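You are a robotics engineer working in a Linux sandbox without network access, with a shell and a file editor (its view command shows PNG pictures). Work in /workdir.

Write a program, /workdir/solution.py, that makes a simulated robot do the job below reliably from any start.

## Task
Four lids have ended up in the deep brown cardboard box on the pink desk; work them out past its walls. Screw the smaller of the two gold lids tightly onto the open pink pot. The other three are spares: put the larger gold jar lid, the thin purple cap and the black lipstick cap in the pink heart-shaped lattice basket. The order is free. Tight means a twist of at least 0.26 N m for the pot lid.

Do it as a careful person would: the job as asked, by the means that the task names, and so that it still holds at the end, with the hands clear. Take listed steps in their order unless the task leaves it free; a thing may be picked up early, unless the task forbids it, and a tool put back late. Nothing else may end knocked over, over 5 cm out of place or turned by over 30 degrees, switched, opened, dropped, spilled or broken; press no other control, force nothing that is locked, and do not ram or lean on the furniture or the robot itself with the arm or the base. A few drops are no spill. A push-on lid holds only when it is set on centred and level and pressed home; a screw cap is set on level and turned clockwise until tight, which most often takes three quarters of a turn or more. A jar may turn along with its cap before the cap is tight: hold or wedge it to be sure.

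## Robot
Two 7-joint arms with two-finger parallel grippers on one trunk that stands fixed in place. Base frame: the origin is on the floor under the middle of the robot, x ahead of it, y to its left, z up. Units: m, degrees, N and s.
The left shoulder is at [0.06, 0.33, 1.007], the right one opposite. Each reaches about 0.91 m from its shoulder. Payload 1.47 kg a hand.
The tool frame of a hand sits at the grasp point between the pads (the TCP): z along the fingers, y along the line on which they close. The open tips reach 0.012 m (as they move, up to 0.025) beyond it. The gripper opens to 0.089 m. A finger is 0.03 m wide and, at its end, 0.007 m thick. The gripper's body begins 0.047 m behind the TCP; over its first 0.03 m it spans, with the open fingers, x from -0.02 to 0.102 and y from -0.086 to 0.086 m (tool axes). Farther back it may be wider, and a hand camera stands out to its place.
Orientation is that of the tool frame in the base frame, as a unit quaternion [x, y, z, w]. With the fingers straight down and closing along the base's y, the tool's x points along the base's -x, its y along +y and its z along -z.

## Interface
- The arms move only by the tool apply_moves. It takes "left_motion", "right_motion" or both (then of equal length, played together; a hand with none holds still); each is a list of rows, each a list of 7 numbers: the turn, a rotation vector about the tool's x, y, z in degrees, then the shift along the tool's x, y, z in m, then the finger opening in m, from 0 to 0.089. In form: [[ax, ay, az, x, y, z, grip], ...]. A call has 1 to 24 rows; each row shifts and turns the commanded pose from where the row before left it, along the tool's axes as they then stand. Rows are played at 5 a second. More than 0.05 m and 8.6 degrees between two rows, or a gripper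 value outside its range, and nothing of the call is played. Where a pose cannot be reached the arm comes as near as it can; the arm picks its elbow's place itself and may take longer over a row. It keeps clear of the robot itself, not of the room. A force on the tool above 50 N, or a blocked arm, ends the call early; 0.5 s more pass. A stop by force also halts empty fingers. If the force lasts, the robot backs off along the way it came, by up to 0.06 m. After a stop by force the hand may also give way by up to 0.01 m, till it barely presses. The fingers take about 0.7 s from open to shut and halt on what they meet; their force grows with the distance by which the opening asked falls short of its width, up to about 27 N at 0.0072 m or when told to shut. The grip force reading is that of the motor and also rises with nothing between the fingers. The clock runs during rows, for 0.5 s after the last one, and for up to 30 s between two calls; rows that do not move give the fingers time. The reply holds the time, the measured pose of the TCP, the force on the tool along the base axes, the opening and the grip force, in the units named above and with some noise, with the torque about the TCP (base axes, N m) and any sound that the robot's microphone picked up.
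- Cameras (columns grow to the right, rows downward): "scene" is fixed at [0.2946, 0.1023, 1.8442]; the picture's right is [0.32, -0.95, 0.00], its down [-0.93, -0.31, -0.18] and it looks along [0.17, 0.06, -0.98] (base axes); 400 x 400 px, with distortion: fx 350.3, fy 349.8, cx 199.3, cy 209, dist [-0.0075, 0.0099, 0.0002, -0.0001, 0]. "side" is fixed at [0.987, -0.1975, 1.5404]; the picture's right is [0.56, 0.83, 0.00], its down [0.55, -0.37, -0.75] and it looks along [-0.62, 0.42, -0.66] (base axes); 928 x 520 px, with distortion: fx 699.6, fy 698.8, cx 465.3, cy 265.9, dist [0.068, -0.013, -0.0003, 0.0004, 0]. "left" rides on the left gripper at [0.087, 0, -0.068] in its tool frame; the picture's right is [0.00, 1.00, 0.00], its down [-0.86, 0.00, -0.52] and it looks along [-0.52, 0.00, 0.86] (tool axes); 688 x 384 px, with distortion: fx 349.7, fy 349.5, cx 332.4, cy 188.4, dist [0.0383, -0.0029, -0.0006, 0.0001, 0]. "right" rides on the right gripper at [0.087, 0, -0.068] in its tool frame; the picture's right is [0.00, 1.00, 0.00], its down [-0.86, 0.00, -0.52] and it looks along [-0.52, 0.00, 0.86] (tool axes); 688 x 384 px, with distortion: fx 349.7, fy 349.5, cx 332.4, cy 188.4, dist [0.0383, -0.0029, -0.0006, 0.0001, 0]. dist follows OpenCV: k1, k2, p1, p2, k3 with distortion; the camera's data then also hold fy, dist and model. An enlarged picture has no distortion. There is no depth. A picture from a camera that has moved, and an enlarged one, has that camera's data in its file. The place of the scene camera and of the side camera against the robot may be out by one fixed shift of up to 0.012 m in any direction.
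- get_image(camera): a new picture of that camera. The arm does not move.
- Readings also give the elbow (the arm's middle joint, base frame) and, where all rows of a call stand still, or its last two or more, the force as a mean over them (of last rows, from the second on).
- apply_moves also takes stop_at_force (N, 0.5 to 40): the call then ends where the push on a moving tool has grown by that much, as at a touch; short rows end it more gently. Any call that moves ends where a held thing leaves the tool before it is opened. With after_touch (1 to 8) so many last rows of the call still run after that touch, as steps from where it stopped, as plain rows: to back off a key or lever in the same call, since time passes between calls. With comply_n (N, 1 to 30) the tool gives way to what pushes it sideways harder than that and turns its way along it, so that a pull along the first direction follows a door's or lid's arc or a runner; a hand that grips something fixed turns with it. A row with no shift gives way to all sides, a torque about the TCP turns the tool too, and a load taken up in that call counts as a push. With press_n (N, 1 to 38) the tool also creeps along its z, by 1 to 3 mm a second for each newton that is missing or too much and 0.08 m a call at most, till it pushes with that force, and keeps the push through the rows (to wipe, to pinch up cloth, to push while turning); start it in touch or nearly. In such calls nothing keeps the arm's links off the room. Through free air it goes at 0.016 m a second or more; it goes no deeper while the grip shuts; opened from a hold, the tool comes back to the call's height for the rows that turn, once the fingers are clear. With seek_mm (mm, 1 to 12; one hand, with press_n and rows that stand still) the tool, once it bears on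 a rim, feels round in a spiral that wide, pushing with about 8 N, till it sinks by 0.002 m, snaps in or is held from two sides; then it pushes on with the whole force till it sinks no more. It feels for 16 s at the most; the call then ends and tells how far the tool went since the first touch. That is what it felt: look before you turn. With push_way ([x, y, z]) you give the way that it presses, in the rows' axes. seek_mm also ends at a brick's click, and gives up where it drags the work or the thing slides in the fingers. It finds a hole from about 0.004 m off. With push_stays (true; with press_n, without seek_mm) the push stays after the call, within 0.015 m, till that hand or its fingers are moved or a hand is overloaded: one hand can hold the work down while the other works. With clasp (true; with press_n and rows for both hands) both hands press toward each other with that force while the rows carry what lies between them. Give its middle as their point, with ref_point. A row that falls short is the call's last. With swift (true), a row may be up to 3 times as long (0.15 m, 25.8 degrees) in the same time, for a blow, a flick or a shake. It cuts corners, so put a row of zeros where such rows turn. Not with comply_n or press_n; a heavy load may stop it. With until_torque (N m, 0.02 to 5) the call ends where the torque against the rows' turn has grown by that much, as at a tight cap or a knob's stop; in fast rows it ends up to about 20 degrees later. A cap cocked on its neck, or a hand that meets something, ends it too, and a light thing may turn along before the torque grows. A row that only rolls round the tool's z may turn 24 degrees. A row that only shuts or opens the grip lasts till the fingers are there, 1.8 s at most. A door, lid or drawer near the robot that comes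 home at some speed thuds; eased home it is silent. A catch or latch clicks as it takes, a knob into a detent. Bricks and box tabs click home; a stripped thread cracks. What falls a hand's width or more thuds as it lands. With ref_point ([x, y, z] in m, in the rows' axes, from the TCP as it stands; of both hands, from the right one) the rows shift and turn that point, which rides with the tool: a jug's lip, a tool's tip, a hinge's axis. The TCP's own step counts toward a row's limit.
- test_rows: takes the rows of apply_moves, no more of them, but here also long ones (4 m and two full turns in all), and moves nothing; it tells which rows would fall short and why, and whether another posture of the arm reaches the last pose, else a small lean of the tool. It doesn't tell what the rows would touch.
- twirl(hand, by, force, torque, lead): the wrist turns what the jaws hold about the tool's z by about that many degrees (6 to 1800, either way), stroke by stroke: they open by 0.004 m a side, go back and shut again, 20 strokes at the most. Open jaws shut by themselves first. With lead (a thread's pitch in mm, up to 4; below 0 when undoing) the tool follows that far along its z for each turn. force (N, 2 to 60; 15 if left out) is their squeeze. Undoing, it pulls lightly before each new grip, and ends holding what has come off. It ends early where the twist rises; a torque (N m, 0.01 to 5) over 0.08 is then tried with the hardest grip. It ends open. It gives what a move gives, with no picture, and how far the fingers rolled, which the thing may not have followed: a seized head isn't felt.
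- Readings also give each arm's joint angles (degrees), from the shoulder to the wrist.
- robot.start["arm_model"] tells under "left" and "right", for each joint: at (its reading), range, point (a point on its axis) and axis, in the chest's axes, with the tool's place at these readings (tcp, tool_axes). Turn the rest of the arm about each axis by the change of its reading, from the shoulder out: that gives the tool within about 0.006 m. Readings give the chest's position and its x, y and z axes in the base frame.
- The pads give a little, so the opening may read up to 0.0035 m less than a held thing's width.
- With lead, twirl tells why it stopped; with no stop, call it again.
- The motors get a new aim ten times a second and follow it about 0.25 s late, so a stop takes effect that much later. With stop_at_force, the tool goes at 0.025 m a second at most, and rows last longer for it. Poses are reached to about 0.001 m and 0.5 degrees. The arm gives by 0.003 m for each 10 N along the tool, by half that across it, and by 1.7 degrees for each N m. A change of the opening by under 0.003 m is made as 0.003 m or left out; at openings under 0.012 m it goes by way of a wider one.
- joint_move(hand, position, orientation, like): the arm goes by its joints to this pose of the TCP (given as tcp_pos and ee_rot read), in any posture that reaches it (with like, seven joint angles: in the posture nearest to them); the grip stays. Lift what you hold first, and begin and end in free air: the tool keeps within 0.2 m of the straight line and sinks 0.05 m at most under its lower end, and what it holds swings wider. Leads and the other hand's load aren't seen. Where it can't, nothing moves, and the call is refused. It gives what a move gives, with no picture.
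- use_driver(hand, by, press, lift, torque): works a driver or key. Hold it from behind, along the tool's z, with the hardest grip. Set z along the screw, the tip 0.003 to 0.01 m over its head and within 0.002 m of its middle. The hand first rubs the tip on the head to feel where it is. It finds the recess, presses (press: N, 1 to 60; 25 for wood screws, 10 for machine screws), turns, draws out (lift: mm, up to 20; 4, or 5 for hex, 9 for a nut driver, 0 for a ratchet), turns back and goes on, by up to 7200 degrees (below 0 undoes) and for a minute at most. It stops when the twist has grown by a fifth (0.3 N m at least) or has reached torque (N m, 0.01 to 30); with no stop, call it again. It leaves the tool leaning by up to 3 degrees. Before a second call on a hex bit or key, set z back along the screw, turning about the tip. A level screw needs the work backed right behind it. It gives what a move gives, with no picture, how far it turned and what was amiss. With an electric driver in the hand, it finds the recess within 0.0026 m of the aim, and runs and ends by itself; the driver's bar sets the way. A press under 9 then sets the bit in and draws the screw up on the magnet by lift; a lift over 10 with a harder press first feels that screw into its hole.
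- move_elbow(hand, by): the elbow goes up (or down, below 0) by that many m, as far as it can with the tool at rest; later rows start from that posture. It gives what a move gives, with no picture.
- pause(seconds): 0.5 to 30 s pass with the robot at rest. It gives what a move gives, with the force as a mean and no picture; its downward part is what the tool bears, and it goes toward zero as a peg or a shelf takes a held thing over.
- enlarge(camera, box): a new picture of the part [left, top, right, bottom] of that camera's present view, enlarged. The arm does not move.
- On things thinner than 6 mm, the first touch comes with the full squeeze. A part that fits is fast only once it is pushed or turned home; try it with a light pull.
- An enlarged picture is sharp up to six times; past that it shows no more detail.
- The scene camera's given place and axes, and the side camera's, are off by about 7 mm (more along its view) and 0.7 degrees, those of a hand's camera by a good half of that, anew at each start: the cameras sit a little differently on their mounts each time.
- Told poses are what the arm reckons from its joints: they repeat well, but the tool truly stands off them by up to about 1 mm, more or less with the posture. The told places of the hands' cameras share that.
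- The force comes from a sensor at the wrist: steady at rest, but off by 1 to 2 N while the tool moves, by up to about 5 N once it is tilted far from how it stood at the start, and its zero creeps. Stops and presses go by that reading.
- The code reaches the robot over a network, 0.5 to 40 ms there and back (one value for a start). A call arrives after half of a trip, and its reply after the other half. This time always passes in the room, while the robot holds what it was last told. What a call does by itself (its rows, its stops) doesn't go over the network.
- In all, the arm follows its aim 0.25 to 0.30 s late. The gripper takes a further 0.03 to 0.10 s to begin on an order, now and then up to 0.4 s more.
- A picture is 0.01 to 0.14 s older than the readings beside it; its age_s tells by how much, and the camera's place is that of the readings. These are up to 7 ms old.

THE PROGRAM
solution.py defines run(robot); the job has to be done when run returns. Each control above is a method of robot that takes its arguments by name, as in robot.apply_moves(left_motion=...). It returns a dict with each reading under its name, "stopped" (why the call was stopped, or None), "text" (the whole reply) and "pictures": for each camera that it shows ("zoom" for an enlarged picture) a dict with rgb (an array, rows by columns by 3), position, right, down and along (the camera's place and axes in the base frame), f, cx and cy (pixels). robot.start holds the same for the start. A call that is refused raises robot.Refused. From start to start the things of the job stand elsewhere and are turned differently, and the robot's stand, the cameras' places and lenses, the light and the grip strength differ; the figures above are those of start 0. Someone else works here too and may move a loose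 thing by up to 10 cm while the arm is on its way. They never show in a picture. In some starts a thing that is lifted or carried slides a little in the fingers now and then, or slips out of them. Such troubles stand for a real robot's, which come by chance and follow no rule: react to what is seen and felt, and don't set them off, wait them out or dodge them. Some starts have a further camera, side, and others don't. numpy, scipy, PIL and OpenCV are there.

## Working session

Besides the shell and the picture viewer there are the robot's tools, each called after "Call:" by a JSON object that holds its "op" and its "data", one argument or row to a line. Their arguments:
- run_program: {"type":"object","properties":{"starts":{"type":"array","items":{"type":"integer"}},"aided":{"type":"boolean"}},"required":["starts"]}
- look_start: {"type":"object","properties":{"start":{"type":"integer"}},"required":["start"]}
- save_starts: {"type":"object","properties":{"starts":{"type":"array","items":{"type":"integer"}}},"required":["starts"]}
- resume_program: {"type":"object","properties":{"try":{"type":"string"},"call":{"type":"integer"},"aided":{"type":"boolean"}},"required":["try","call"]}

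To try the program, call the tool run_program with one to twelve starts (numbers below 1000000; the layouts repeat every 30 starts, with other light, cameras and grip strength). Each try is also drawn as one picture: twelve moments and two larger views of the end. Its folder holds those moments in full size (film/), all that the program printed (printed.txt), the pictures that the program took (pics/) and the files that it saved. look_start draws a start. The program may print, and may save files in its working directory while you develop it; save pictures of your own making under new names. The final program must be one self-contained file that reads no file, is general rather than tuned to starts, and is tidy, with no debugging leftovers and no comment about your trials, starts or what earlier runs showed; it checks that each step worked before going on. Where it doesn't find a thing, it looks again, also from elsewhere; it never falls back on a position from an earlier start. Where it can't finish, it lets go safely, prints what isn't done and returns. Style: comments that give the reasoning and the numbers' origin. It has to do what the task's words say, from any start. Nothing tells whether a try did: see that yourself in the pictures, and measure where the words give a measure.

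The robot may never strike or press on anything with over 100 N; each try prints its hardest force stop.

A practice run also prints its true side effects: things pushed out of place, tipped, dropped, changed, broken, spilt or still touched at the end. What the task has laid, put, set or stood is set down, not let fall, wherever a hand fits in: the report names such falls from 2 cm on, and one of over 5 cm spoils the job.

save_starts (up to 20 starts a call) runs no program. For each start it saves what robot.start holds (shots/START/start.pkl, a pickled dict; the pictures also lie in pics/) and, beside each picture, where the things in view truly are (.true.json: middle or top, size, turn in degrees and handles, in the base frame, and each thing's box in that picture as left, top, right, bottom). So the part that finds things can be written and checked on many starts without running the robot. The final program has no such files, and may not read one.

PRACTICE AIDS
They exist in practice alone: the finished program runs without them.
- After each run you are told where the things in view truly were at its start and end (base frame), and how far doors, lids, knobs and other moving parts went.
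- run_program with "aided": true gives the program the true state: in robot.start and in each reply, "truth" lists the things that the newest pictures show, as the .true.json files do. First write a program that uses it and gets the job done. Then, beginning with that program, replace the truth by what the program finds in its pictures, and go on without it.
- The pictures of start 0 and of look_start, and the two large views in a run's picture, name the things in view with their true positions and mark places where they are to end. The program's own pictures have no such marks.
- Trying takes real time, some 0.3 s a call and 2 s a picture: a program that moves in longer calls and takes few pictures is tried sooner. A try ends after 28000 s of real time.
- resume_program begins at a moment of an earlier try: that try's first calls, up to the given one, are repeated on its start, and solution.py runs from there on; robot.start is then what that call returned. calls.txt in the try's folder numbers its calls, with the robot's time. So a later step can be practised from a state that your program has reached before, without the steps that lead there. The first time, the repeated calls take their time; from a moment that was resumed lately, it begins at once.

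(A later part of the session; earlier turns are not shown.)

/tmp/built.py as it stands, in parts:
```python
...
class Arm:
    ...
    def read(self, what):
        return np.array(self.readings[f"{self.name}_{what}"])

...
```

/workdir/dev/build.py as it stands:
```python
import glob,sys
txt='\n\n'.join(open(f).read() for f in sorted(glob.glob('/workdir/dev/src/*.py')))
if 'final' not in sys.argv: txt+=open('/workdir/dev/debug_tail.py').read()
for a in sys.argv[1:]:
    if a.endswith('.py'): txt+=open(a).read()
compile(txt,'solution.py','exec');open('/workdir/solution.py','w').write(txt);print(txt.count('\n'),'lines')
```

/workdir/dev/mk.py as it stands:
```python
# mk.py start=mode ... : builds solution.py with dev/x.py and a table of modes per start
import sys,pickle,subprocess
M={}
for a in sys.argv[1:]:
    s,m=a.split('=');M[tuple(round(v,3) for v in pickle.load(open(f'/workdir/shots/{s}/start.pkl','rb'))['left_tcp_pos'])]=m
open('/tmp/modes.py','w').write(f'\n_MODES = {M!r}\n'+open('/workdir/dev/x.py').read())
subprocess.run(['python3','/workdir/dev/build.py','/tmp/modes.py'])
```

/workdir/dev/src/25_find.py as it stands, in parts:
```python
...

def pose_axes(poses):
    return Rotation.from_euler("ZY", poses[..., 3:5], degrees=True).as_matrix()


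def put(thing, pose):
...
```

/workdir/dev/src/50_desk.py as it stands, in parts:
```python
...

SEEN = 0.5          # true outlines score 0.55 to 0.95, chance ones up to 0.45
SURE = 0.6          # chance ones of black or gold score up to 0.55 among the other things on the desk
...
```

```bash
cd /workdir; sed -n 1392,1816p solution.py
```

```text
TRIES = 4           # at a step in one round; a step that fails is tried again after the others
ROUNDS = 2
ENOUGH_ROOM = 0.006
RAISED = 0.025      # a thing may lie this high on top of another
GRIP_HEIGHT = 0.0145  # of the TCP over the pot lid's middle: the pads cover its side and stay off the pot
POT_HANGS = 0.7     # N: half of what the pot weighs
SNUG = 0.15         # N m: five times the torque reading's noise
TIGHT = 0.26
TWIST_ERROR = 0.04  # N m by which the reading can be off
TWIST_AIM = TIGHT + 3 * TWIST_ERROR


def stroke_place(pot, over):
    """Where the TCP is while the fingers turn the lid on the standing pot; `over` is the one of the two last seen."""
    return at_height(over.centre, pot.top + GRIP_HEIGHT)


class Job:
    def __init__(self, robot):
        self.desk = Desk(robot)
        self.turned = 0.0  # degrees by which the lid has been screwed on
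        self.twisted = 0.0  # N m with which the last stroke ended
        self.box_place = None  # where the box stood at first

    @property
    def tight(self):
        return self.twisted > TIGHT + TWIST_ERROR

    def begin(self):
        self.desk.survey()
        self.box_place = self.desk.box.centre

    def go(self, arm, pos, rot, then=None):
        box, height = self.desk.box, self.desk.clear_height
        if arm.hold and box.inset(arm.pos) > 0:  # just over the walls: a load that slips has less far to fall
            height = box.top + 0.02 + np.linalg.norm(arm.hold.shape(), axis=1).max()
        if not arm.travel(pos, rot, height, [] if then is None else [(then, rot)]):
            arm.failed.append((pos if then is None else then, rot))
            raise Setback(f"the {arm.name} arm cannot take up the planned pose")

    def hover(self, arm, thing, planner):
        """Stop above the planned pose for a last look; plan anew as long as something turns out to have moved."""
        desk, confirmed = self.desk, False
        desk.other(arm).park()
        for _ in range(4):
            plan, before = planner(), (thing.centre, thing.axes)
            if plan.room < -0.002:
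                raise Setback(f"the hand has no room at the {thing.name}")
            far_from_box = desk.box.inset(thing.centre) < -0.13  # that is where the taller things stand
            height = desk.clear_height if far_from_box else max(desk.level + 0.14, plan.pos[2] + 0.06)
            self.go(arm, arm.above(plan.pos, plan.rot, height), plan.rot, then=plan.pos)
            if desk.see(arm.look(), thing, thing.centre, 0.12) and np.linalg.norm(thing.centre - before[0]) < 0.006:
                plan.pos = plan.pos + at_height(thing.centre - before[0], 0)
                return plan
            if confirmed:  # it shows from above, but a wall or a finger hides it from here
                thing.centre, thing.axes = before
                return plan
            desk.locate(arm, thing)
            confirmed = np.linalg.norm(thing.centre - before[0]) < 0.004
        raise Setback(f"the {thing.name} is not where it was seen")

    def feel_down(self, arm, pos, rot, depth):
        """Lower the hand gently to `depth` under a pose. Gives the height over the pose at which it touched."""
        touched = arm.glide(pos + 0.012 * Z, rot, stop_at_force=TOUCH)
        if touched or arm.glide(pos - depth * Z, rot, step=0.002, stop_at_force=TOUCH):
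            return arm.pos[2] - pos[2]
        return None

    def slide(self, arm, thing, leans):
        """Draw a thing off the walls with the shut fingertips on its top. That also tells which way up a lid lies."""
        desk = self.desk
        if apart(desk.box.centre, self.box_place) > 0.03:
            raise Impasse("the box goes along with what is drawn over its floor")

        def planner():
            way = plan_grasp(arm, thing, desk.round(thing), leans, SLACK).way
            return (plan_slide if thing.flat else plan_roll)(arm, thing, way, desk.round(thing))

        plan = self.hover(arm, thing, planner)
        arm.set_grip(0.0)
        height = self.feel_down(arm, plan.pos, plan.rot, 0.006 + thing.length * thing.flat)
        # An early touch may be a wall, which must not be dragged, unless the hand had room to spare.
        if height is None or height > (RAISED if plan.room > ENOUGH_ROOM else 0.006):
            arm.failed.append((plan.pos, plan.rot))
            raise Setback(f"the fingertips did not come down on the {thing.name}")
        if thing.flat:
            thing.upturned = height < -thing.length / 2
            if not thing.upturned:
                desk.felt(thing, height)
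        press = {"press_n": 6 if thing.flat else 3, "push_way": (-plan.rot[2]).tolist()}
        arm.play(arm.still(3), **press)
        arm.glide(arm.pos + plan.way, step=0.005, **press)
        thing.centre = thing.centre + at_height(plan.way, 0) * (SLIDE_SHARE if thing.flat else 0.5)
        self.withdraw(arm)

    def withdraw(self, arm):
        if arm.pos[2] < self.desk.level + 0.13:
            arm.glide(at_height(arm.pos, self.desk.level + 0.14))
        if arm.hold is None and arm.grip < FULL_OPENING:
            arm.set_grip(FULL_OPENING)

    def pick(self, arm, thing, leans):
        desk = self.desk

        def planner(slack=0.0):
            return plan_grasp(arm, thing, desk.round(thing), leans, slack)

        for _ in range(6):
            gap = planner().room
            unfelt = thing is desk.pot_lid and thing.upturned is None
            if not unfelt and (gap > ENOUGH_ROOM or not thing.low or planner(SLACK).room < gap + 0.002):
                break
            self.slide(arm, thing, leans)
            desk.locate(arm, thing)
        plan = self.hover(arm, thing, planner)
        arm.set_grip(opening_for(plan.width))
        try:
            if thing.low:
                # Touching the floor shows that both fingers are beside the thing. They grow as they shut.
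                rise = FLOOR_GAP + (linkage(plan.width)[1] - linkage(arm.grip)[1]) * -plan.rot[2, 2]
                height = self.feel_down(arm, plan.pos - rise * Z, plan.rot, 0.006)
                if height is None or height > RAISED:
                    raise Setback(f"the fingers did not get down beside the {thing.name}")
                desk.felt(thing, height)
                arm.glide(plan.pos + height * Z, plan.rot)
            elif self.feel_down(arm, plan.pos, plan.rot, 0) is not None:
                raise Setback(f"the fingers did not get down beside the {thing.name}")
            self.take(arm, thing, plan.width)
        except Setback:
            arm.failed.append((plan.pos, plan.rot))
            thing.axes = None
            raise
        self.withdraw(arm)

    def take(self, arm, thing, width):
        arm.set_grip(0.0)
        axes, thing.axes = thing.axes, None
        if not arm.grips(width):
            arm.set_grip(opening_for(width))
            raise Setback(f"the fingers missed the {thing.name}")
        offset = (thing.centre - arm.pos) @ arm.rot * [1, 0, 1]  # the pads centre it between them
        arm.hold = Hold(thing, offset, arm.rot.T @ axes, width, (arm.pos, arm.rot))

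    def let_go(self, arm):
        hold = arm.hold
        arm.set_grip(release_opening(hold.width))
        self.desk.settle(hold.thing, arm.rot @ hold.axes)
        self.withdraw(arm)

    def set_aside(self, arm):
        """Set the held thing down on the desk where both arms can reach it."""
        plan = plan_setting_down(arm, self.desk.bare_place(), self.desk.known())
        arm.hold.origin = (plan.pos, plan.rot)
        self.put_back(arm)

    def stow(self, thing):
        """Done once a picture shows the thing in the basket."""
        desk, basket = self.desk, self.desk.basket
        if basket.axes is None:
            desk.locate(desk.basket_arm, basket)
        arm = desk.basket_arm
        desk.locate(arm if thing.centre is None or arm.reaches(thing.centre) else desk.nearest(thing.centre), thing)
        if desk.in_basket(thing.centre):
            return
        if not arm.reaches(thing.centre) and desk.other(arm).reaches(thing.centre):
            self.pick(desk.other(arm), thing, (0, 0, 35) if thing.flat else (-30, 0, 35))
            self.set_aside(desk.other(arm))
            desk.locate(arm, thing)
        # To reach a far basket the hand leans back. It takes a cap with that much lean, to set it down upright;
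        # the lid has to hang steeper then, since the leaning hand takes up more of the basket's width.
        back = np.degrees(arm.stretch(basket.centre + 0.08 * Z, FINGERS_DOWN) / arm.wrist_back)
        self.pick(arm, thing, np.array([-2, 0, 8]) + LID_TILT + 0.6 * back if thing.flat else (-30, -back, 35))
        # It may stop a little early, having slid down in the fingers; much earlier, something is in the way.
        for allowed in (0.018, 0.018, 0.04):
            plan = self.hover(arm, basket, lambda: plan_stowing(arm, basket, desk.known(basket)))
            arm.glide(at_height(plan.pos, desk.level + 0.21), plan.rot)
            self.feel_down(arm, plan.pos, plan.rot, 0.015)
            if arm.pos[2] < plan.pos[2] + allowed:
                break
            arm.failed.append((plan.pos, plan.rot))
        else:
            raise Setback(f"the {thing.name} did not go down into the basket")
        self.let_go(arm)
        # Let go between the walls, it can only be in the basket, even if the lattice hides it.
        if desk.revisit(arm, thing) and not desk.in_basket(thing.centre):
            raise Setback(f"the {thing.name} is not in the basket")

    def turn_over(self, giver):
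        """Pass the held lid to the other hand, which comes from the opposite side with its fingers crosswise.
        That is done over the box, which would catch it."""
        desk, hold, taker = self.desk, giver.hold, self.desk.other(giver)
        place = at_height(desk.box.centre, desk.clear_height)
        # A roll of 135 degrees each sets the fingers crosswise, with both last joints near the middle of their range.
        giving, taking = (hand_rotation(90 * np.sign(arm.shoulder[1]), 90) @ turn(Z, 135) for arm in (giver, taker))
        pos = place - taking @ (hold.offset * Z)
        self.go(giver, place - giving @ hold.offset, giving)
        try:
            taker.set_grip(opening_for(hold.width))
            self.go(taker, pos - 0.06 * taking[:, 2], taking, then=pos)
            if taker.glide(pos, taking, stop_at_force=TOUCH):
                raise Setback("the other hand did not get round the lid")
            giver.check_hold()
            hold.thing.axes = giving @ hold.axes
            self.take(taker, hold.thing, hold.width)
            taker.hold.origin, hold.thing.upturned = hold.origin, False
        finally:
            free = giver if taker.hold else taker
            free.set_grip(FULL_OPENING)
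            free.glide(free.pos - 0.08 * free.rot[:, 2])
            free.park()

    def seat_lid(self, arm):
        """Set the held lid over the neck. It has 2 mm of play there; further off, one side of it stops on the
        rim, and the wrist's torque tells which side and so which way it has to go."""
        desk, pot, lid = self.desk, self.desk.pot, self.desk.pot_lid
        plan = self.hover(arm, pot, lambda: plan_stroke(arm, lid, stroke_place(pot, pot), desk.known(pot)))
        pos = at_height(pot.centre, pot.top - SEAT_DEPTH + lid.length / 2) - plan.rot @ arm.hold.offset
        arm.glide(pos + 0.022 * Z, plan.rot)
        free_load, free_force, free_torque = arm.load(), arm.read("wrist_force"), arm.read("wrist_torque")
        for _ in range(8):
            if not arm.glide(pos - 0.006 * Z, plan.rot, step=0.003, stop_at_force=TOUCH):
                raise Setback("the lid did not meet the pot")
            arm.play(arm.still(4), press_n=4)
            low = arm.pos
            contact = np.cross(arm.read("wrist_force") - free_force, arm.read("wrist_torque") - free_torque)
            if low[2] > pos[2] + SEAT_DEPTH / 2:
                # A lid that has slid down in the fingers stops early too, but it lifts the pot with it.
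                arm.glide(low + 0.007 * Z, plan.rot)
                if arm.load() < free_load + POT_HANGS:
                    pos = pos + 0.002 * heading(bearing(contact))
                    arm.glide(at_height(pos, arm.pos[2]), plan.rot)
                    continue
                arm.glide(low, plan.rot)
            arm.set_grip(release_opening(lid.width))
            lid.centre, lid.axes = at_height(lid.centre, pot.top), np.eye(3)
            pot.centre, desk.lid_on_pot = at_height(lid.centre, pot.centre[2]), True
            self.turned = self.twisted = 0.0
            return
        lid.upturned = None
        raise Setback("the lid did not drop over the neck")

    def grip_lid(self, arm, plan):
        """Take hold of the lid on the standing pot."""
        lid = self.desk.pot_lid
        arm.set_grip(opening_for(lid.width))
        if self.feel_down(arm, plan.pos, plan.rot, 0) is not None:
            raise Setback("the fingers did not get down beside the pot lid")
        self.take(arm, lid, lid.width)

    def run_down(self, arm):
        """One long stroke on the desk. Pressed down with 8 N the pot stays put against the thread's drag of
        0.04 N m; the stroke ends before the lid is snug, at about 240 degrees."""
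        desk, pot, lid = self.desk, self.desk.pot, self.desk.pot_lid

        def planner():
            return plan_stroke(arm, lid, stroke_place(pot, lid), desk.known(pot, lid))

        plan = planner() if arm.grip < FULL_OPENING else self.hover(arm, lid, planner)
        self.grip_lid(arm, plan)
        start = arm.read("joint angles")[6]
        stroke = [[0, 0, 10, 0, 0, 0, 0]] * min(max(plan.way // 10, 2), 20)
        arm.play(arm.still(2) + stroke + arm.still(1), press_n=8, until_torque=SNUG)
        self.turned += max(abs(arm.read("joint angles")[6] - start), 1)
        self.let_go(arm)

    def stand_by(self, holder, holding):
        """Bring the holding hand in line with its pose, clear of the other hand. Turning it lets the elbow drift
        toward the trunk, so that is done well ahead of the shoulder, where the arm is less folded."""
        pos = holding.pos - 0.15 * holding.rot[:, 2]
        ahead = np.array([max(pos[0], holder.shoulder[0] + 0.4), pos[1], self.desk.clear_height])
        holder.set_grip(opening_for(self.desk.pot.width))
        try:
            for place in (ahead, pos):
                self.go(holder, place, holding.rot)
                holder.raise_elbow()
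        except Setback:
            holder.failed.append((holding.pos, holding.rot))
            raise

    def hold_pot(self, holder, holding):
        holder.glide(holding.pos - 0.04 * holding.rot[:, 2], holding.rot)
        touched = holder.glide(holding.pos, holding.rot, stop_at_force=TOUCH + 1)
        if not touched and np.linalg.norm(holder.pos - holding.pos) < 0.004:
            holder.set_grip(0.0)
        if not holder.grips(self.desk.pot.width):
            holder.failed.append((holding.pos, holding.rot))
            raise Setback("the holding hand did not get round the pot")

    def tighten(self):
        """The desk cannot hold the pot against the last twist, so the other hand does."""
        desk, pot, lid = self.desk, self.desk.pot, self.desk.pot_lid

        def planner(arm):
            return plan_tightening(arm, desk.other(arm), pot, stroke_place(pot, lid), desk.known(pot, lid))

        # The holder's elbow goes low and wide, so by choice it is the arm on the side without the basket.
        turner = desk.basket_arm
        if not turner.reaches(pot.centre + 0.12 * Z) or planner(turner).room < 0.002:
            turner = desk.other(turner)
        holder = desk.other(turner)
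        plan = self.hover(turner, lid, lambda: planner(turner))
        lifted, holding = plan.way
        free_load = turner.load()
        self.grip_lid(turner, plan)
        self.stand_by(holder, holding)
        turner.glide(plan.pos + 0.012 * Z, plan.rot)
        if turner.load() < free_load + POT_HANGS:
            holder.park()
            self.turned, desk.lid_on_pot, lid.upturned = 0.0, False, None
            self.set_aside(turner)
            raise Setback("the thread has not taken")
        turner.glide(plan.pos + LIFT * Z, plan.rot)
        turner.glide(lifted.pos, lifted.rot)
        try:
            self.hold_pot(holder, holding)
            self.twist(turner, lifted)
        finally:
            holder.set_grip(opening_for(pot.width))
            holder.glide(holding.pos - 0.12 * holding.rot[:, 2], holding.rot)
        self.put_back(turner)
        holder.park()
        if not self.tight:
            raise Setback(f"the twist only reached {self.twisted:.2f} N m")

    def regrip(self, arm, start):
        """Open, go back to the start of the stroke and shut. Gives the wrist's torque with open fingers."""
        hold = arm.hold
        arm.set_grip(release_opening(hold.width))
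        arm.glide(start.pos, start.rot)
        rest = arm.read("wrist_torque")
        arm.set_grip(0.0)
        arm.hold = hold
        arm.check_hold()
        return rest

    def twist(self, arm, start):
        """Turn the lid stroke by stroke until it is snug, then in small steps."""
        rest, twist = self.regrip(arm, start), 0.0
        for _ in range(10):
            if twist < SNUG:
                arm.play([[0, 0, 4, 0, 0, 0, 0]] * int(TWIST_RANGE / 4), until_torque=SNUG)
            while spin_between(start.rot, arm.rot) < TWIST_RANGE - 2 and twist < TWIST_AIM:
                arm.play([[0, 0, 3, 0, 0, 0, 0]] + arm.still(2))
                twist = (rest - arm.read("wrist_torque")) @ start.rot[:, 2]
            self.turned += spin_between(start.rot, arm.rot)
            self.twisted = twist
            rest = self.regrip(arm, start)
            if twist > TWIST_AIM:
                break

    def close_pot(self):
        desk = self.desk
        arm = desk.other(desk.basket_arm)
        desk.locate(arm, desk.pot_lid)
        if not arm.reaches(desk.pot_lid.centre):
            arm = desk.nearest(desk.pot_lid.centre)
        if not desk.lid_on_pot:
            self.pick(arm, desk.pot_lid, (0, 0, 0))
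            if desk.pot_lid.upturned:
                self.turn_over(arm)
                arm = desk.other(arm)
            if desk.pot.axes is None:
                desk.locate(arm, desk.pot)
            self.seat_lid(arm)
        if not self.turned:
            self.run_down(arm)
        if not self.tight:
            self.tighten()
            desk.locate(arm, desk.pot_lid)
        if not desk.lid_on_pot:
            raise Setback("the lid is not on the pot")
        print(f"the pot lid is screwed on with a twist of {self.twisted:.2f} N m")

    def put_back(self, arm):
        pos, rot = arm.hold.origin
        if apart(arm.pos, pos) < 0.06:
            arm.glide(at_height(pos, max(arm.pos[2], pos[2] + LIFT)), rot)
        else:
            self.go(arm, at_height(pos, self.desk.level + 0.14), rot)
        self.feel_down(arm, pos, rot, 0.01)
        self.let_go(arm)

    def make_safe(self):
        """Set down what is held, if possible where it was taken from, and lift the hands."""
        troubles = (Setback, self.desk.robot.Refused)
        for arm in self.desk.arms:
            with contextlib.suppress(*troubles):
                if arm.hold:
                    self.put_back(arm)
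            with contextlib.suppress(*troubles):
                if arm.hold:
                    arm.glide(at_height(arm.pos, self.desk.level), stop_at_force=TOUCH)
                    self.let_go(arm)
            with contextlib.suppress(*troubles):
                self.withdraw(arm)

    def attempt(self, what, step):
        for _ in range(TRIES):
            try:
                step()
                return True
            except Exception as trouble:  # whatever it was, the hands are made safe and the rest of the job goes on
                print(f"{what}: {trouble}")
                self.make_safe()
                if isinstance(trouble, Impasse):
                    break
        return False


def run(robot):
    job = Job(robot)
    desk = job.desk
    # The jar lid goes first, to lie flat in the basket; the purple cap's shaded side could pass for the black cap.
    spares = desk.jar_lid, *desk.caps
    steps = {f"put the {thing.name} in the basket": functools.partial(job.stow, thing) for thing in spares}
    steps["screw the lid onto the pot"] = job.close_pot
    if job.attempt("survey the desk", job.begin):
        for _ in range(ROUNDS):
            steps = {what: step for what, step in steps.items() if not job.attempt(what, step)}
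    for arm in desk.arms:
        job.attempt(f"move the {arm.name} hand clear", arm.park)
    for what in steps:
        print(f"NOT DONE: {what}")
```

```bash
cd /workdir; cat dev/ed.py; python3 - <<'E'
import re
p='/workdir/dev/src/50_desk.py';s=open(p).read()
a=s.index('SEEN = 0.5 ');b=s.index('SEAT_DEPTH')
blk=s[a:b];s=s[:a]+s[b:];open(p,'w').write(s)
p='/workdir/dev/src/25_find.py';s=open(p).read()
k=s.index('\n\n\ndef pose_axes')
s=s[:k]+'\n\n'+blk.rstrip('\n')+s[k:];open(p,'w').write(s)
E
head -14 dev/src/25_find.py; head -6 dev/src/50_desk.py; cat dev/x.py | head -120
```

```text
def ed(name,*pairs):
    import glob
    p=glob.glob(f'/workdir/dev/src/{name}*')[0] if name[0].isdigit() else name;s=open(p).read()
    for a,b in zip(pairs[::2],pairs[1::2]):
        if isinstance(a,tuple):
            i=s.index(a[0]);j=s.index(a[1],i) if a[1] else len(s);s=s[:i]+b+s[j:]
        else:
            assert s.count(a)==1,(s.count(a),a);s=s.replace(a,b)
    open(p,'w').write(s)
# ---------------------------------------------------------------------------- finding things
# A pose is a row of five numbers: x, y, z of the middle, then the yaw and the tilt of the axis in degrees.

SEEN = 0.5          # true outlines score 0.55 to 0.95, chance ones up to 0.45
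SURE = 0.6          # chance ones of black or gold score up to 0.55 among the other things on the desk
CLEAR = 0.7         # no wrong pose of the right thing scores this much from above
BASKET_SEEN = 0.3   # its true edges score 0.35 to 0.6, chance ones up to 0.27
STILL_THERE = 0.6   # this share of those scores is enough at the very place where a thing was before


def pose_axes(poses):
    return Rotation.from_euler("ZY", poses[..., 3:5], degrees=True).as_matrix()


# ---------------------------------------------------------------------------- what is on the desk

SEAT_DEPTH = 0.007  # the lid drops this far over the pot's neck before the threads meet


class DeskTop:
_full = _run
def _run(robot):
    key = min(_MODES, key=lambda k: np.linalg.norm(np.array(k) - robot.start['left_tcp_pos']))
    mode = _MODES[key] if np.linalg.norm(np.array(key) - robot.start['left_tcp_pos']) < .003 else 'full'
    _log('mode', mode)
    global TRIES
    if mode.startswith('drop'):
        TRIES = 6
        rng = np.random.default_rng(int(robot.start['left_tcp_pos'][0] * 1e4) + int(mode[8:] or 0))
        budget = dict(zip(('jar lid', 'lipstick cap', 'purple cap', 'pot lid'), map(int, mode[4:8])))
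        play, go = Arm.play, Job.go
        def dropping(arm, rows, **options):
            if _STATE.get('going') and arm.hold and len(rows) > 6 and budget[arm.hold.thing.name] > 0:
                budget[arm.hold.thing.name] -= 1
                k = int((len(rows) - 3) * (rng.uniform(0, .4) if rng.random() < .7 else rng.uniform(.4, .85)))
                _log('> DROP', arm.hold.thing.name, k, len(rows)); w = min(arm.hold.width + .008, .089)
                rows = rows[:k] + [r[:6] + [w] for r in rows[k:k + 2]] + [[0] * 6 + [w]] * 2 + arm.still(5)
                rows = rows
                for first in range(0, len(rows), 24): arm.readings.update(arm.robot.apply_moves(**{arm.name + '_motion': rows[first:first + 24]}))
                return arm.check_hold()
            return play(arm, rows, **options)
        def going(job, *a, **k):
            _STATE['going'] = True
            try: return go(job, *a, **k)
            finally: _STATE['going'] = False
        Arm.play, Job.go = dropping, going
        Job.run_down = Job.tighten = lambda *a: None
        return _full(robot)
    if mode == 'full': return _full(robot)
    job = Job(robot); desk = job.desk
    if mode.startswith('hold'):
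        global _POT; _POT = {'A': np.array([.35, .038]), 'B': np.array([.407, -.239]), 'C': np.array([.391, -.141]), 'D': np.array([.462, .146])}[mode[4]]
        return _hold(job, mode)
    job.begin()
    put(desk.basket, np.r_[desk.box.centre[:2] + [.093, .367], desk.level, 0, 0])
    if mode == 'flip':
        def flip():
            arm = desk.other(desk.basket_arm); desk.locate(arm, desk.pot_lid); job.pick(arm, desk.pot_lid, (0, 0, 0))
            job.turn_over(arm); job.put_back(desk.other(arm)); desk.pot_lid.upturned = None
        job.attempt('flip', flip)
    if mode == 'loose':
        run_down = job.run_down
        def skip(arm):
            job.run_down = run_down; job.turned = 1; job.withdraw(arm)
        job.run_down = skip
    if mode == 'off':
        hover = job.hover
        def trial(arm, thing, planner):
            plan = hover(arm, thing, planner)
            if thing is desk.pot:
                thing.centre = thing.centre + [.004, .003, 0]; arm.hold.offset = arm.hold.offset + [0, 0, -.005]
            return plan
        job.hover = trial
    if mode.startswith('tilt'):
        hover2 = job.hover
        def trial2(arm, thing, planner):
            plan = hover2(arm, thing, planner)
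            if thing is desk.pot and not _STATE.get('tilted'):
                _STATE['tilted'] = True; plan.rot = plan.rot @ turn(Y, float(mode[4:]))
            return plan
        job.hover = trial2
    job.attempt('pot', job.close_pot)

def _hold(job, mode):
    desk = job.desk; pot = desk.pot; desk.level = .775; rng = np.random.default_rng(1)
    box, places = {'holdA': ((.52, .02), [(.35, .038), (.376, -.036), (.354, .15), (.35, .038), (.36, -.12), (.35, -.05), (.45, -.17), (.38, .17)]),
                   'holdB': ((.57, -.08), [(.407, -.239), (.413, -.103), (.40, -.18), (.39, .05), (.47, -.28), (.44, .1), (.52, .1), (.407, -.239)]),
                   'holdC': ((.57, -.03), [(.391, -.141), (.404, .113), (.42, -.016), (.39, 0), (.45, .15), (.45, -.22), (.42, .105), (.391, -.141)]),
                   'holdD': ((.62, .02), [(.462, .146), (.443, .133), (.473, -.037), (.45, -.1), (.5, .19), (.52, -.17), (.6, -.17), (.443, .133)])}[mode]
    put(desk.box, np.r_[box, .82, 0, 0]); put(desk.basket, np.r_[box[0] + .093, box[1] + .367, .775, 0, 0])
    up = .03 * Z
    for place in places:
        put(pot, np.r_[place, .797, 0, 0]); _log('> PLACE', place)
        turner, holder = desk.arms
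        turner.failed, holder.failed = [], []
        try:
            turner.park()
            holder.travel(at_height(pot.centre, 1.005), hand_rotation(bearing(pot.centre - holder.shoulder) - 180 + rng.uniform(-140, 140)), 1.005); holder.park()
            plan = plan_tightening(turner, holder, pot, at_height(pot.centre, pot.top + GRIP_HEIGHT), desk.known(pot))
            lifted, holding = plan.way; out = -holding.rot[:, 2]
            job.go(turner, plan.pos + up + .01 * Z, plan.rot)
            job.stand_by(holder, holding if apart(holding.pos + .15 * out, _POT) > .12 else Plan(holding.pos + up, holding.rot))
            turner.glide(lifted.pos + up, lifted.rot)
            holder.glide(holding.pos + up, holding.rot)
            _log('   off', np.linalg.norm(holder.pos - holding.pos - up), angle_between(holder.rot, holding.rot))
            for arm, rows in ((turner, [[0, 0, 40, 0, 0, 0, .06]]), (holder, holder.rows([(holding.pos, holding.rot)]))): arm.robot.test_rows(**{arm.name + '_motion': rows})
            holder.glide(holding.pos + .12 * out + up, holding.rot)
            turner.glide(plan.pos + up + .01 * Z, plan.rot)
            holder.park()
        except Setback as e: print(place, e); holder.park()
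```

```bash
cd /workdir; python3 dev/mk.py 5=drop02001 6=drop03002 14=drop03003 21=drop03004 29=drop03005 17=drop03006
```

```text
1995 lines
```

Call:
{"op": "run_program", "data": {
  "starts": [65,5,6,14,21,29,17],
  "aided": true
}}

```text
start 65: the program ran to its end; ended at 430 s after 252 calls; force stops 0; side effects: none; picture: runs/035_start65/film.png
truly, at the start (base frame, m): rose balm pot middle [0.466, 0.038, 0.797], turned -59.0 degrees; jar lid middle [0.645, -0.03, 0.786], turned -90.0 degrees; lattice basket top [0.713, 0.287, 0.779], turned -90.0 degrees; lipstick cap middle [0.585, -0.08, 0.8], turned -90.0 degrees; marker cap middle [0.575, -0.02, 0.808], turned -90.0 degrees; gold hair clip middle [0.445, 0.132, 0.78], turned -2.0 degrees; finger ring middle [0.527, 0.182, 0.798], turned -84.0 degrees; finger ring middle [0.527, 0.213, 0.798], turned -93.0 degrees; finger ring middle [0.529, 0.151, 0.798], turned -79.0 degrees; finger ring middle [0.527, 0.244, 0.798], turned -94.0 degrees; finger ring middle [0.525, 0.271, 0.798], turned -78.0 degrees; finger ring middle [0.521, 0.301, 0.798], turned -88.0 degrees; finger ring middle [0.568, 0.184, 0.798], turned -81.0 degrees; ring tray middle [0.546, 0.229, 0.791], turned -87.0 degrees; finger ring middle [0.569, 0.214, 0.798], turned -80.0 degrees; finger ring middle [0.564, 0.247, 0.798], turned -79.0 degrees
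truly, at the end (base frame, m): rose balm pot middle [0.468, 0.037, 0.797], turned -61.0 degrees; jar lid middle [0.713, 0.298, 0.786], turned 62.0 degrees; lattice basket top [0.713, 0.287, 0.779], turned -90.0 degrees; lipstick cap middle [0.724, 0.316, 0.814], turned 74.0 degrees; marker cap middle [0.715, 0.244, 0.808], turned 86.0 degrees; finger ring middle [0.521, 0.301, 0.798], turned -88.0 degrees; finger ring middle [0.525, 0.271, 0.798], turned -78.0 degrees; finger ring middle [0.527, 0.244, 0.798], turned -94.0 degrees
truly, parts that move: calculator seven key slides from 0 (shut) to 3 (open) mm: -0 at the start, -0 to -0 on the way, -0 at the end; card terminal ok key slides from 0 (shut) to 3 (open) mm: -0 at the start, -0 to -0 on the way, -0 at the end; calculator clear key slides from 0 (shut) to 3 (open) mm: -0 at the start, -0 to -0 on the way, -0 at the end; calculator one key slides from 0 (shut) to 3 (open) mm: -0 at the start, -0 to -0 on the way, -0 at the end; calculator four key slides from 0 (shut) to 3 (open) mm: -0 at the start, -0 to -0 on the way, -0 at the end; calculator zero key slides from 0 (shut) to 3 (open) mm: -0 at the start, -0 to -0 on the way, -0 at the end; calculator two key slides from 0 (shut) to 3 (open) mm: -0 at the start, -0 to -0 on the way, -0 at the end; calculator five key slides from 0 (shut) to 3 (open) mm: -0 at the start, -0 to -0 on the way, -0 at the end
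the pot lid is screwed on with a twist of 0.41 N m

start 5: the program ran to its end; ended at 352 s after 212 calls; force stops 0; side effects: none; picture: runs/035_start5/film.png
truly, at the start (base frame, m): rose balm pot middle [0.466, 0.038, 0.797], turned -59.0 degrees; jar lid middle [0.645, -0.03, 0.786], turned -90.0 degrees; lattice basket top [0.713, 0.287, 0.779], turned -90.0 degrees; lipstick cap middle [0.585, -0.08, 0.8], turned -90.0 degrees; marker cap middle [0.575, -0.02, 0.808], turned -90.0 degrees; gold hair clip middle [0.445, 0.132, 0.78], turned -2.0 degrees; finger ring middle [0.527, 0.182, 0.798], turned -84.0 degrees; finger ring middle [0.527, 0.213, 0.798], turned -93.0 degrees; open mailing box middle [0.62, -0.08, 0.82], turned -90.0 degrees; finger ring middle [0.529, 0.151, 0.798], turned -79.0 degrees; finger ring middle [0.527, 0.244, 0.798], turned -94.0 degrees; finger ring middle [0.525, 0.271, 0.798], turned -78.0 degrees
truly, at the end (base frame, m): rose balm pot middle [0.467, 0.038, 0.797], turned -59.0 degrees; jar lid middle [0.713, 0.303, 0.786], turned 59.0 degrees; lattice basket top [0.713, 0.287, 0.779], turned -90.0 degrees; lipstick cap middle [0.727, 0.323, 0.814], turned -159.0 degrees; marker cap middle [0.705, 0.249, 0.808], turned 68.0 degrees; finger ring middle [0.521, 0.301, 0.798], turned -88.0 degrees; finger ring middle [0.525, 0.271, 0.798], turned -78.0 degrees; finger ring middle [0.527, 0.244, 0.798], turned -94.0 degrees
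truly, parts that move: card terminal ok key slides from 0 (shut) to 3 (open) mm: -0 at the start, -0 to -0 on the way, -0 at the end; calculator seven key slides from 0 (shut) to 3 (open) mm: -0 at the start, -0 to -0 on the way, -0 at the end; calculator clear key slides from 0 (shut) to 3 (open) mm: -0 at the start, -0 to -0 on the way, -0 at the end; calculator one key slides from 0 (shut) to 3 (open) mm: -0 at the start, -0 to -0 on the way, -0 at the end; calculator four key slides from 0 (shut) to 3 (open) mm: -0 at the start, -0 to -0 on the way, -0 at the end; calculator zero key slides from 0 (shut) to 3 (open) mm: -0 at the start, -0 to -0 on the way, -0 at the end; calculator two key slides from 0 (shut) to 3 (open) mm: -0 at the start, -0 to -0 on the way, -0 at the end; calculator five key slides from 0 (shut) to 3 (open) mm: -0 at the start, -0 to -0 on the way, -0 at the end
put the lipstick cap in the basket: the lipstick cap slipped out of the fingers
put the lipstick cap in the basket: the lipstick cap slipped out of the fingers
the pot lid is screwed on with a twist of 0.00 N m

start 6: the program ran to its end; ended at 323 s after 213 calls; force stops 0; side effects: none; picture: runs/035_start6/film.png
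truly, at the start (base frame, m): rose balm pot middle [0.413, -0.103, 0.797], turned -87.0 degrees; jar lid middle [0.595, -0.03, 0.786], turned -90.0 degrees; lattice basket top [0.663, 0.287, 0.779], turned -90.0 degrees; lipstick cap middle [0.535, -0.08, 0.8], turned -90.0 degrees; marker cap middle [0.525, -0.02, 0.808], turned -90.0 degrees; finger ring middle [0.477, 0.182, 0.798], turned -84.0 degrees; finger ring middle [0.479, 0.152, 0.798], turned -79.0 degrees; gold hair clip middle [0.395, 0.132, 0.78], turned -2.0 degrees; finger ring middle [0.477, 0.213, 0.798], turned -93.0 degrees; pot lid middle [0.6, -0.14, 0.786], turned -90.0 degrees; finger ring middle [0.477, 0.244, 0.798], turned -94.0 degrees; open mailing box middle [0.57, -0.08, 0.82], turned -90.0 degrees; finger ring middle [0.475, 0.271, 0.798], turned -78.0 degrees; finger ring middle [0.518, 0.184, 0.798], turned -81.0 degrees; finger ring middle [0.522, 0.157, 0.798], turned -82.0 degrees; finger ring middle [0.519, 0.214, 0.798], turned -80.0 degrees
truly, at the end (base frame, m): rose balm pot middle [0.412, -0.104, 0.797], turned -87.0 degrees; jar lid middle [0.663, 0.3, 0.786], turned 60.0 degrees; lattice basket top [0.663, 0.287, 0.779], turned -90.0 degrees; lipstick cap middle [0.508, 0.023, 0.8], turned -144.0 degrees; marker cap middle [0.656, 0.25, 0.808], turned 65.0 degrees; finger ring middle [0.471, 0.302, 0.798], turned -88.0 degrees; finger ring middle [0.475, 0.271, 0.798], turned -78.0 degrees; finger ring middle [0.477, 0.244, 0.798], turned -94.0 degrees; finger ring middle [0.513, 0.305, 0.798], turned -86.0 degrees; finger ring middle [0.477, 0.213, 0.798], turned -93.0 degrees; finger ring middle [0.512, 0.272, 0.798], turned -92.0 degrees; finger ring middle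 [0.513, 0.247, 0.798], turned -79.0 degrees; pot lid middle [0.412, -0.104, 0.819], turned -35.0 degrees; finger ring middle [0.477, 0.182, 0.798], turned -84.0 degrees
truly, parts that move: pink desk upper left drawer slides from 0 (shut) to 220 (open) mm: 0 at the start, 0 to 0 on the way, 0 at the end; card terminal ok key slides from 0 (shut) to 3 (open) mm: -0 at the start, -0 to -0 on the way, -0 at the end; calculator seven key slides from 0 (shut) to 3 (open) mm: -0 at the start, -0 to -0 on the way, -0 at the end; calculator clear key slides from 0 (shut) to 3 (open) mm: -0 at the start, -0 to -0 on the way, -0 at the end; calculator one key slides from 0 (shut) to 3 (open) mm: -0 at the start, -0 to -0 on the way, -0 at the end; calculator four key slides from 0 (shut) to 3 (open) mm: -0 at the start, -0 to -0 on the way, -0 at the end; calculator zero key slides from 0 (shut) to 3 (open) mm: -0 at the start, -0 to -0 on the way, -0 at the end; calculator two key slides from 0 (shut) to 3 (open) mm: -0 at the start, -0 to -0 on the way, -0 at the end
put the lipstick cap in the basket: the lipstick cap slipped out of the fingers
put the lipstick cap in the basket: the hand has no room at the lipstick cap
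put the lipstick cap in the basket: the hand has no room at the lipstick cap
put the lipstick cap in the basket: the hand has no room at the lipstick cap
put the lipstick cap in the basket: the hand has no room at the lipstick cap
put the lipstick cap in the basket: the hand has no room at the lipstick cap
the pot lid is screwed on with a twist of 0.00 N m
put the lipstick cap in the basket: the hand has no room at the lipstick cap
put the lipstick cap in the basket: the hand has no room at the lipstick cap
put the lipstick cap in the basket: the hand has no room at the lipstick cap
put the lipstick cap in the basket: the hand has no room at the lipstick cap
put the lipstick cap in the basket: the hand has no room at the lipstick cap
put the lipstick cap in the basket: the hand has no room at the lipstick cap
NOT DONE: put the lipstick cap in the basket

start 14: the program ran to its end; ended at 321 s after 193 calls; force stops 0; side effects: none; picture: runs/035_start14/film.png
truly, at the start (base frame, m): rose balm pot middle [0.473, 0.029, 0.797], turned 26.0 degrees; jar lid middle [0.645, 0.07, 0.786], turned -90.0 degrees; lattice basket top [0.713, 0.387, 0.779], turned -90.0 degrees; lipstick cap middle [0.585, 0.02, 0.8], turned -90.0 degrees; marker cap middle [0.575, 0.08, 0.808], turned -90.0 degrees; gold hair clip middle [0.445, 0.232, 0.78], turned -2.0 degrees; finger ring middle [0.529, 0.251, 0.798], turned -79.0 degrees; finger ring middle [0.527, 0.282, 0.798], turned -84.0 degrees; finger ring middle [0.527, 0.313, 0.798], turned -93.0 degrees; finger ring middle [0.527, 0.344, 0.798], turned -94.0 degrees; finger ring middle [0.572, 0.257, 0.798], turned -82.0 degrees; finger ring middle [0.568, 0.284, 0.798], turned -81.0 degrees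; finger ring middle [0.525, 0.371, 0.798], turned -78.0 degrees; open mailing box middle [0.62, 0.02, 0.82], turned -90.0 degrees; finger ring middle [0.569, 0.314, 0.798], turned -80.0 degrees; ring tray middle [0.546, 0.329, 0.791], turned -87.0 degrees
truly, at the end (base frame, m): rose balm pot middle [0.473, 0.031, 0.797], turned 26.0 degrees; jar lid middle [0.712, 0.401, 0.786], turned 69.0 degrees; lattice basket top [0.712, 0.387, 0.779], turned -90.0 degrees; lipstick cap middle [0.73, 0.339, 0.79], turned -13.0 degrees; marker cap middle [0.701, 0.346, 0.808], turned 85.0 degrees; gold hair clip middle [0.445, 0.232, 0.78], turned -2.0 degrees; finger ring middle [0.527, 0.344, 0.798], turned -94.0 degrees; finger ring middle [0.527, 0.313, 0.798], turned -93.0 degrees; finger ring middle [0.525, 0.371, 0.798], turned -78.0 degrees; finger ring middle [0.527, 0.282, 0.798], turned -84.0 degrees; finger ring middle [0.521, 0.401, 0.798], turned -88.0 degrees; finger ring middle [0.529, 0.251, 0.798], turned -79.0 degrees
truly, parts that move: card terminal ok key slides from 0 (shut) to 3 (open) mm: -0 at the start, -0 to -0 on the way, -0 at the end; calculator seven key slides from 0 (shut) to 3 (open) mm: -0 at the start, -0 to -0 on the way, -0 at the end; calculator clear key slides from 0 (shut) to 3 (open) mm: -0 at the start, -0 to -0 on the way, -0 at the end; calculator one key slides from 0 (shut) to 3 (open) mm: -0 at the start, -0 to -0 on the way, -0 at the end; calculator four key slides from 0 (shut) to 3 (open) mm: -0 at the start, -0 to -0 on the way, -0 at the end; calculator zero key slides from 0 (shut) to 3 (open) mm: -0 at the start, -0 to -0 on the way, -0 at the end; calculator two key slides from 0 (shut) to 3 (open) mm: -0 at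 the start, -0 to -0 on the way, -0 at the end; calculator five key slides from 0 (shut) to 3 (open) mm: -0 at the start, -0 to -0 on the way, -0 at the end
put the lipstick cap in the basket: the lipstick cap slipped out of the fingers
put the lipstick cap in the basket: the lipstick cap slipped out of the fingers
the pot lid is screwed on with a twist of 0.00 N m

start 21: the program ran to its end; ended at 525 s after 291 calls; force stops 0; side effects: none; picture: runs/035_start21/film.png
truly, at the start (base frame, m): rose balm pot middle [0.391, -0.141, 0.797], turned -67.0 degrees; jar lid middle [0.595, 0.02, 0.786], turned -90.0 degrees; lattice basket top [0.663, 0.337, 0.779], turned -90.0 degrees; lipstick cap middle [0.535, -0.03, 0.8], turned -90.0 degrees; marker cap middle [0.525, 0.03, 0.808], turned -90.0 degrees; gold hair clip middle [0.395, 0.182, 0.78], turned -2.0 degrees; finger ring middle [0.479, 0.201, 0.798], turned -79.0 degrees; finger ring middle [0.477, 0.232, 0.798], turned -84.0 degrees; finger ring middle [0.477, 0.263, 0.798], turned -93.0 degrees; finger ring middle [0.522, 0.207, 0.798], turned -82.0 degrees; finger ring middle [0.518, 0.234, 0.798], turned -81.0 degrees; finger ring middle [0.477, 0.294, 0.798], turned -94.0 degrees; finger ring middle [0.519, 0.264, 0.798], turned -80.0 degrees; ring tray middle [0.496, 0.279, 0.791], turned -87.0 degrees; finger ring middle [0.475, 0.321, 0.798], turned -78.0 degrees; finger ring middle [0.514, 0.297, 0.798], turned -79.0 degrees
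truly, at the end (base frame, m): rose balm pot middle [0.39, -0.14, 0.797], turned -67.0 degrees; jar lid middle [0.661, 0.351, 0.786], turned 66.0 degrees; lattice basket top [0.66, 0.338, 0.779], turned -89.0 degrees; lipstick cap middle [0.667, 0.346, 0.804], turned -103.0 degrees; marker cap middle [0.649, 0.299, 0.808], turned 77.0 degrees; finger ring middle [0.471, 0.352, 0.798], turned -88.0 degrees; finger ring middle [0.475, 0.321, 0.798], turned -78.0 degrees; pot lid middle [0.39, -0.14, 0.819], turned -52.0 degrees; finger ring middle [0.477, 0.294, 0.798], turned -94.0 degrees; finger ring middle [0.477, 0.263, 0.798], turned -93.0 degrees; finger ring middle [0.477, 0.232, 0.798], turned -84.0 degrees; finger ring middle [0.512, 0.322, 0.798], turned -92.0 degrees; finger ring middle [0.513, 0.354, 0.798], turned -86.0 degrees; finger ring middle [0.514, 0.297, 0.798], turned -79.0 degrees; finger ring middle [0.479, 0.201, 0.798], turned -79.0 degrees; finger ring middle [0.519, 0.264, 0.798], turned -80.0 degrees
truly, parts that move: card terminal ok key slides from 0 (shut) to 3 (open) mm: -0 at the start, -0 to -0 on the way, -0 at the end; calculator clear key slides from 0 (shut) to 3 (open) mm: -0 at the start, -0 to -0 on the way, -0 at the end; calculator one key slides from 0 (shut) to 3 (open) mm: -0 at the start, -0 to -0 on the way, -0 at the end; calculator four key slides from 0 (shut) to 3 (open) mm: -0 at the start, -0 to -0 on the way, -0 at the end; calculator seven key slides from 0 (shut) to 3 (open) mm: -0 at the start, -0 to -0 on the way, -0 at the end; calculator zero key slides from 0 (shut) to 3 (open) mm: -0 at the start, -0 to -0 on the way, -0 at the end; calculator two key slides from 0 (shut) to 3 (open) mm: -0 at the start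, -0 to -0 on the way, -0 at the end; calculator five key slides from 0 (shut) to 3 (open) mm: -0 at the start, -0 to -0 on the way, -0 at the end
put the lipstick cap in the basket: the lipstick cap slipped out of the fingers
put the lipstick cap in the basket: the lipstick cap slipped out of the fingers
put the lipstick cap in the basket: the lipstick cap slipped out of the fingers
the pot lid is screwed on with a twist of 0.00 N m

start 29: the program ran to its end; ended at 457 s after 323 calls; force stops 0; side effects: none; picture: runs/035_start29/film.png
truly, at the start (base frame, m): rose balm pot middle [0.354, 0.15, 0.797], turned 154.0 degrees; jar lid middle [0.545, 0.07, 0.786], turned -90.0 degrees; lattice basket top [0.613, 0.387, 0.779], turned -90.0 degrees; lipstick cap middle [0.485, 0.02, 0.8], turned -90.0 degrees; marker cap middle [0.475, 0.08, 0.808], turned -90.0 degrees; finger ring middle [0.427, 0.313, 0.798], turned -93.0 degrees; finger ring middle [0.427, 0.344, 0.798], turned -94.0 degrees; finger ring middle [0.425, 0.371, 0.798], turned -78.0 degrees; finger ring middle [0.427, 0.282, 0.798], turned -84.0 degrees; finger ring middle [0.464, 0.347, 0.798], turned -79.0 degrees; finger ring middle [0.421, 0.402, 0.798], turned -88.0 degrees; finger ring middle [0.469, 0.314, 0.798], turned -80.0 degrees; finger ring middle [0.429, 0.251, 0.798], turned -79.0 degrees; finger ring middle [0.462, 0.372, 0.798], turned -92.0 degrees; finger ring middle [0.468, 0.284, 0.798], turned -81.0 degrees; ring tray middle [0.446, 0.329, 0.791], turned -87.0 degrees
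truly, at the end (base frame, m): rose balm pot middle [0.353, 0.151, 0.797], turned 154.0 degrees; jar lid middle [0.612, 0.403, 0.786], turned 67.0 degrees; lattice basket top [0.612, 0.387, 0.779], turned -90.0 degrees; lipstick cap middle [0.562, 0.166, 0.796], turned 84.0 degrees; marker cap middle [0.604, 0.354, 0.808], turned 57.0 degrees; finger ring middle [0.427, 0.344, 0.798], turned -94.0 degrees; finger ring middle [0.427, 0.313, 0.798], turned -93.0 degrees; finger ring middle [0.425, 0.371, 0.798], turned -78.0 degrees; finger ring middle [0.427, 0.282, 0.798], turned -84.0 degrees; finger ring middle [0.421, 0.402, 0.798], turned -88.0 degrees; pot lid middle [0.353, 0.151, 0.819], turned -23.0 degrees; finger ring middle [0.429, 0.251, 0.798], turned -79.0 degrees; finger ring middle [0.464, 0.347, 0.798], turned -79.0 degrees; finger ring middle [0.462, 0.372, 0.798], turned -92.0 degrees; finger ring middle [0.469, 0.314, 0.798], turned -80.0 degrees; finger ring middle [0.468, 0.284, 0.798], turned -81.0 degrees
truly, parts that move: pink desk upper left drawer slides from 0 (shut) to 220 (open) mm: 0 at the start, 0 to 0 on the way, 0 at the end; card terminal ok key slides from 0 (shut) to 3 (open) mm: -0 at the start, -0 to -0 on the way, -0 at the end; calculator seven key slides from 0 (shut) to 3 (open) mm: -0 at the start, -0 to -0 on the way, -0 at the end; calculator clear key slides from 0 (shut) to 3 (open) mm: -0 at the start, -0 to -0 on the way, -0 at the end; calculator one key slides from 0 (shut) to 3 (open) mm: -0 at the start, -0 to -0 on the way, -0 at the end; calculator four key slides from 0 (shut) to 3 (open) mm: -0 at the start, -0 to -0 on the way, -0 at the end; calculator zero key slides from 0 (shut) to 3 (open) mm: -0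 at the start, -0 to -0 on the way, -0 at the end; calculator two key slides from 0 (shut) to 3 (open) mm: -0 at the start, -0 to -0 on the way, -0 at the end
put the lipstick cap in the basket: the lipstick cap slipped out of the fingers
put the lipstick cap in the basket: the lipstick cap slipped out of the fingers
put the lipstick cap in the basket: the lipstick cap is not to be seen on the desk
the pot lid is screwed on with a twist of 0.00 N m
put the lipstick cap in the basket: the lipstick cap is not to be seen on the desk
NOT DONE: put the lipstick cap in the basket

start 17: the program ran to its end; ended at 551 s after 363 calls; force stops 0; side effects: none; picture: runs/035_start17/film.png
truly, at the start (base frame, m): rose balm pot middle [0.464, 0.079, 0.797], turned -76.0 degrees; jar lid middle [0.645, 0.02, 0.786], turned -90.0 degrees; lattice basket top [0.713, 0.337, 0.779], turned -90.0 degrees; lipstick cap middle [0.585, -0.03, 0.8], turned -90.0 degrees; marker cap middle [0.575, 0.03, 0.808], turned -90.0 degrees; gold hair clip middle [0.445, 0.182, 0.78], turned -2.0 degrees; finger ring middle [0.529, 0.201, 0.798], turned -79.0 degrees; finger ring middle [0.527, 0.232, 0.798], turned -84.0 degrees; finger ring middle [0.527, 0.263, 0.798], turned -93.0 degrees; finger ring middle [0.527, 0.294, 0.798], turned -94.0 degrees; finger ring middle [0.525, 0.321, 0.798], turned -78.0 degrees; finger ring middle [0.568, 0.234, 0.798], turned -81.0 degrees; finger ring middle [0.572, 0.207, 0.798], turned -82.0 degrees; finger ring middle [0.569, 0.264, 0.798], turned -80.0 degrees; ring tray middle [0.546, 0.279, 0.791], turned -87.0 degrees; finger ring middle [0.521, 0.351, 0.798], turned -88.0 degrees
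truly, at the end (base frame, m): rose balm pot middle [0.463, 0.079, 0.797], turned -76.0 degrees; jar lid middle [0.713, 0.357, 0.786], turned 151.0 degrees; lattice basket top [0.713, 0.338, 0.779], turned -90.0 degrees; lipstick cap middle [0.699, 0.248, 0.796], turned 67.0 degrees; marker cap middle [0.707, 0.302, 0.808], turned 59.0 degrees; finger ring middle [0.521, 0.351, 0.798], turned -88.0 degrees; finger ring middle [0.525, 0.321, 0.798], turned -78.0 degrees; finger ring middle [0.527, 0.294, 0.798], turned -94.0 degrees; finger ring middle [0.527, 0.263, 0.798], turned -93.0 degrees
truly, parts that move: card terminal ok key slides from 0 (shut) to 3 (open) mm: -0 at the start, -0 to -0 on the way, -0 at the end; calculator seven key slides from 0 (shut) to 3 (open) mm: -0 at the start, -0 to -0 on the way, -0 at the end; calculator four key slides from 0 (shut) to 3 (open) mm: -0 at the start, -0 to -0 on the way, -0 at the end; calculator clear key slides from 0 (shut) to 3 (open) mm: -0 at the start, -0 to -0 on the way, -0 at the end; calculator one key slides from 0 (shut) to 3 (open) mm: -0 at the start, -0 to -0 on the way, -0 at the end; calculator zero key slides from 0 (shut) to 3 (open) mm: -0 at the start, -0 to -0 on the way, -0 at the end; calculator two key slides from 0 (shut) to 3 (open) mm: -0 at the start, -0 to -0 on the way, -0 at the end; calculator five key slides from 0 (shut) to 3 (open) mm: -0 at the start, -0 to -0 on the way, -0 at the end
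put the jar lid in the basket: the jar lid slipped out of the fingers
put the jar lid in the basket: the jar lid slipped out of the fingers
put the lipstick cap in the basket: the lipstick cap slipped out of the fingers
put the lipstick cap in the basket: the lipstick cap slipped out of the fingers
put the lipstick cap in the basket: the lipstick cap is not to be seen on the desk
the pot lid is screwed on with a twist of 0.00 N m
put the lipstick cap in the basket: the lipstick cap is not to be seen on the desk
NOT DONE: put the lipstick cap in the basket
```

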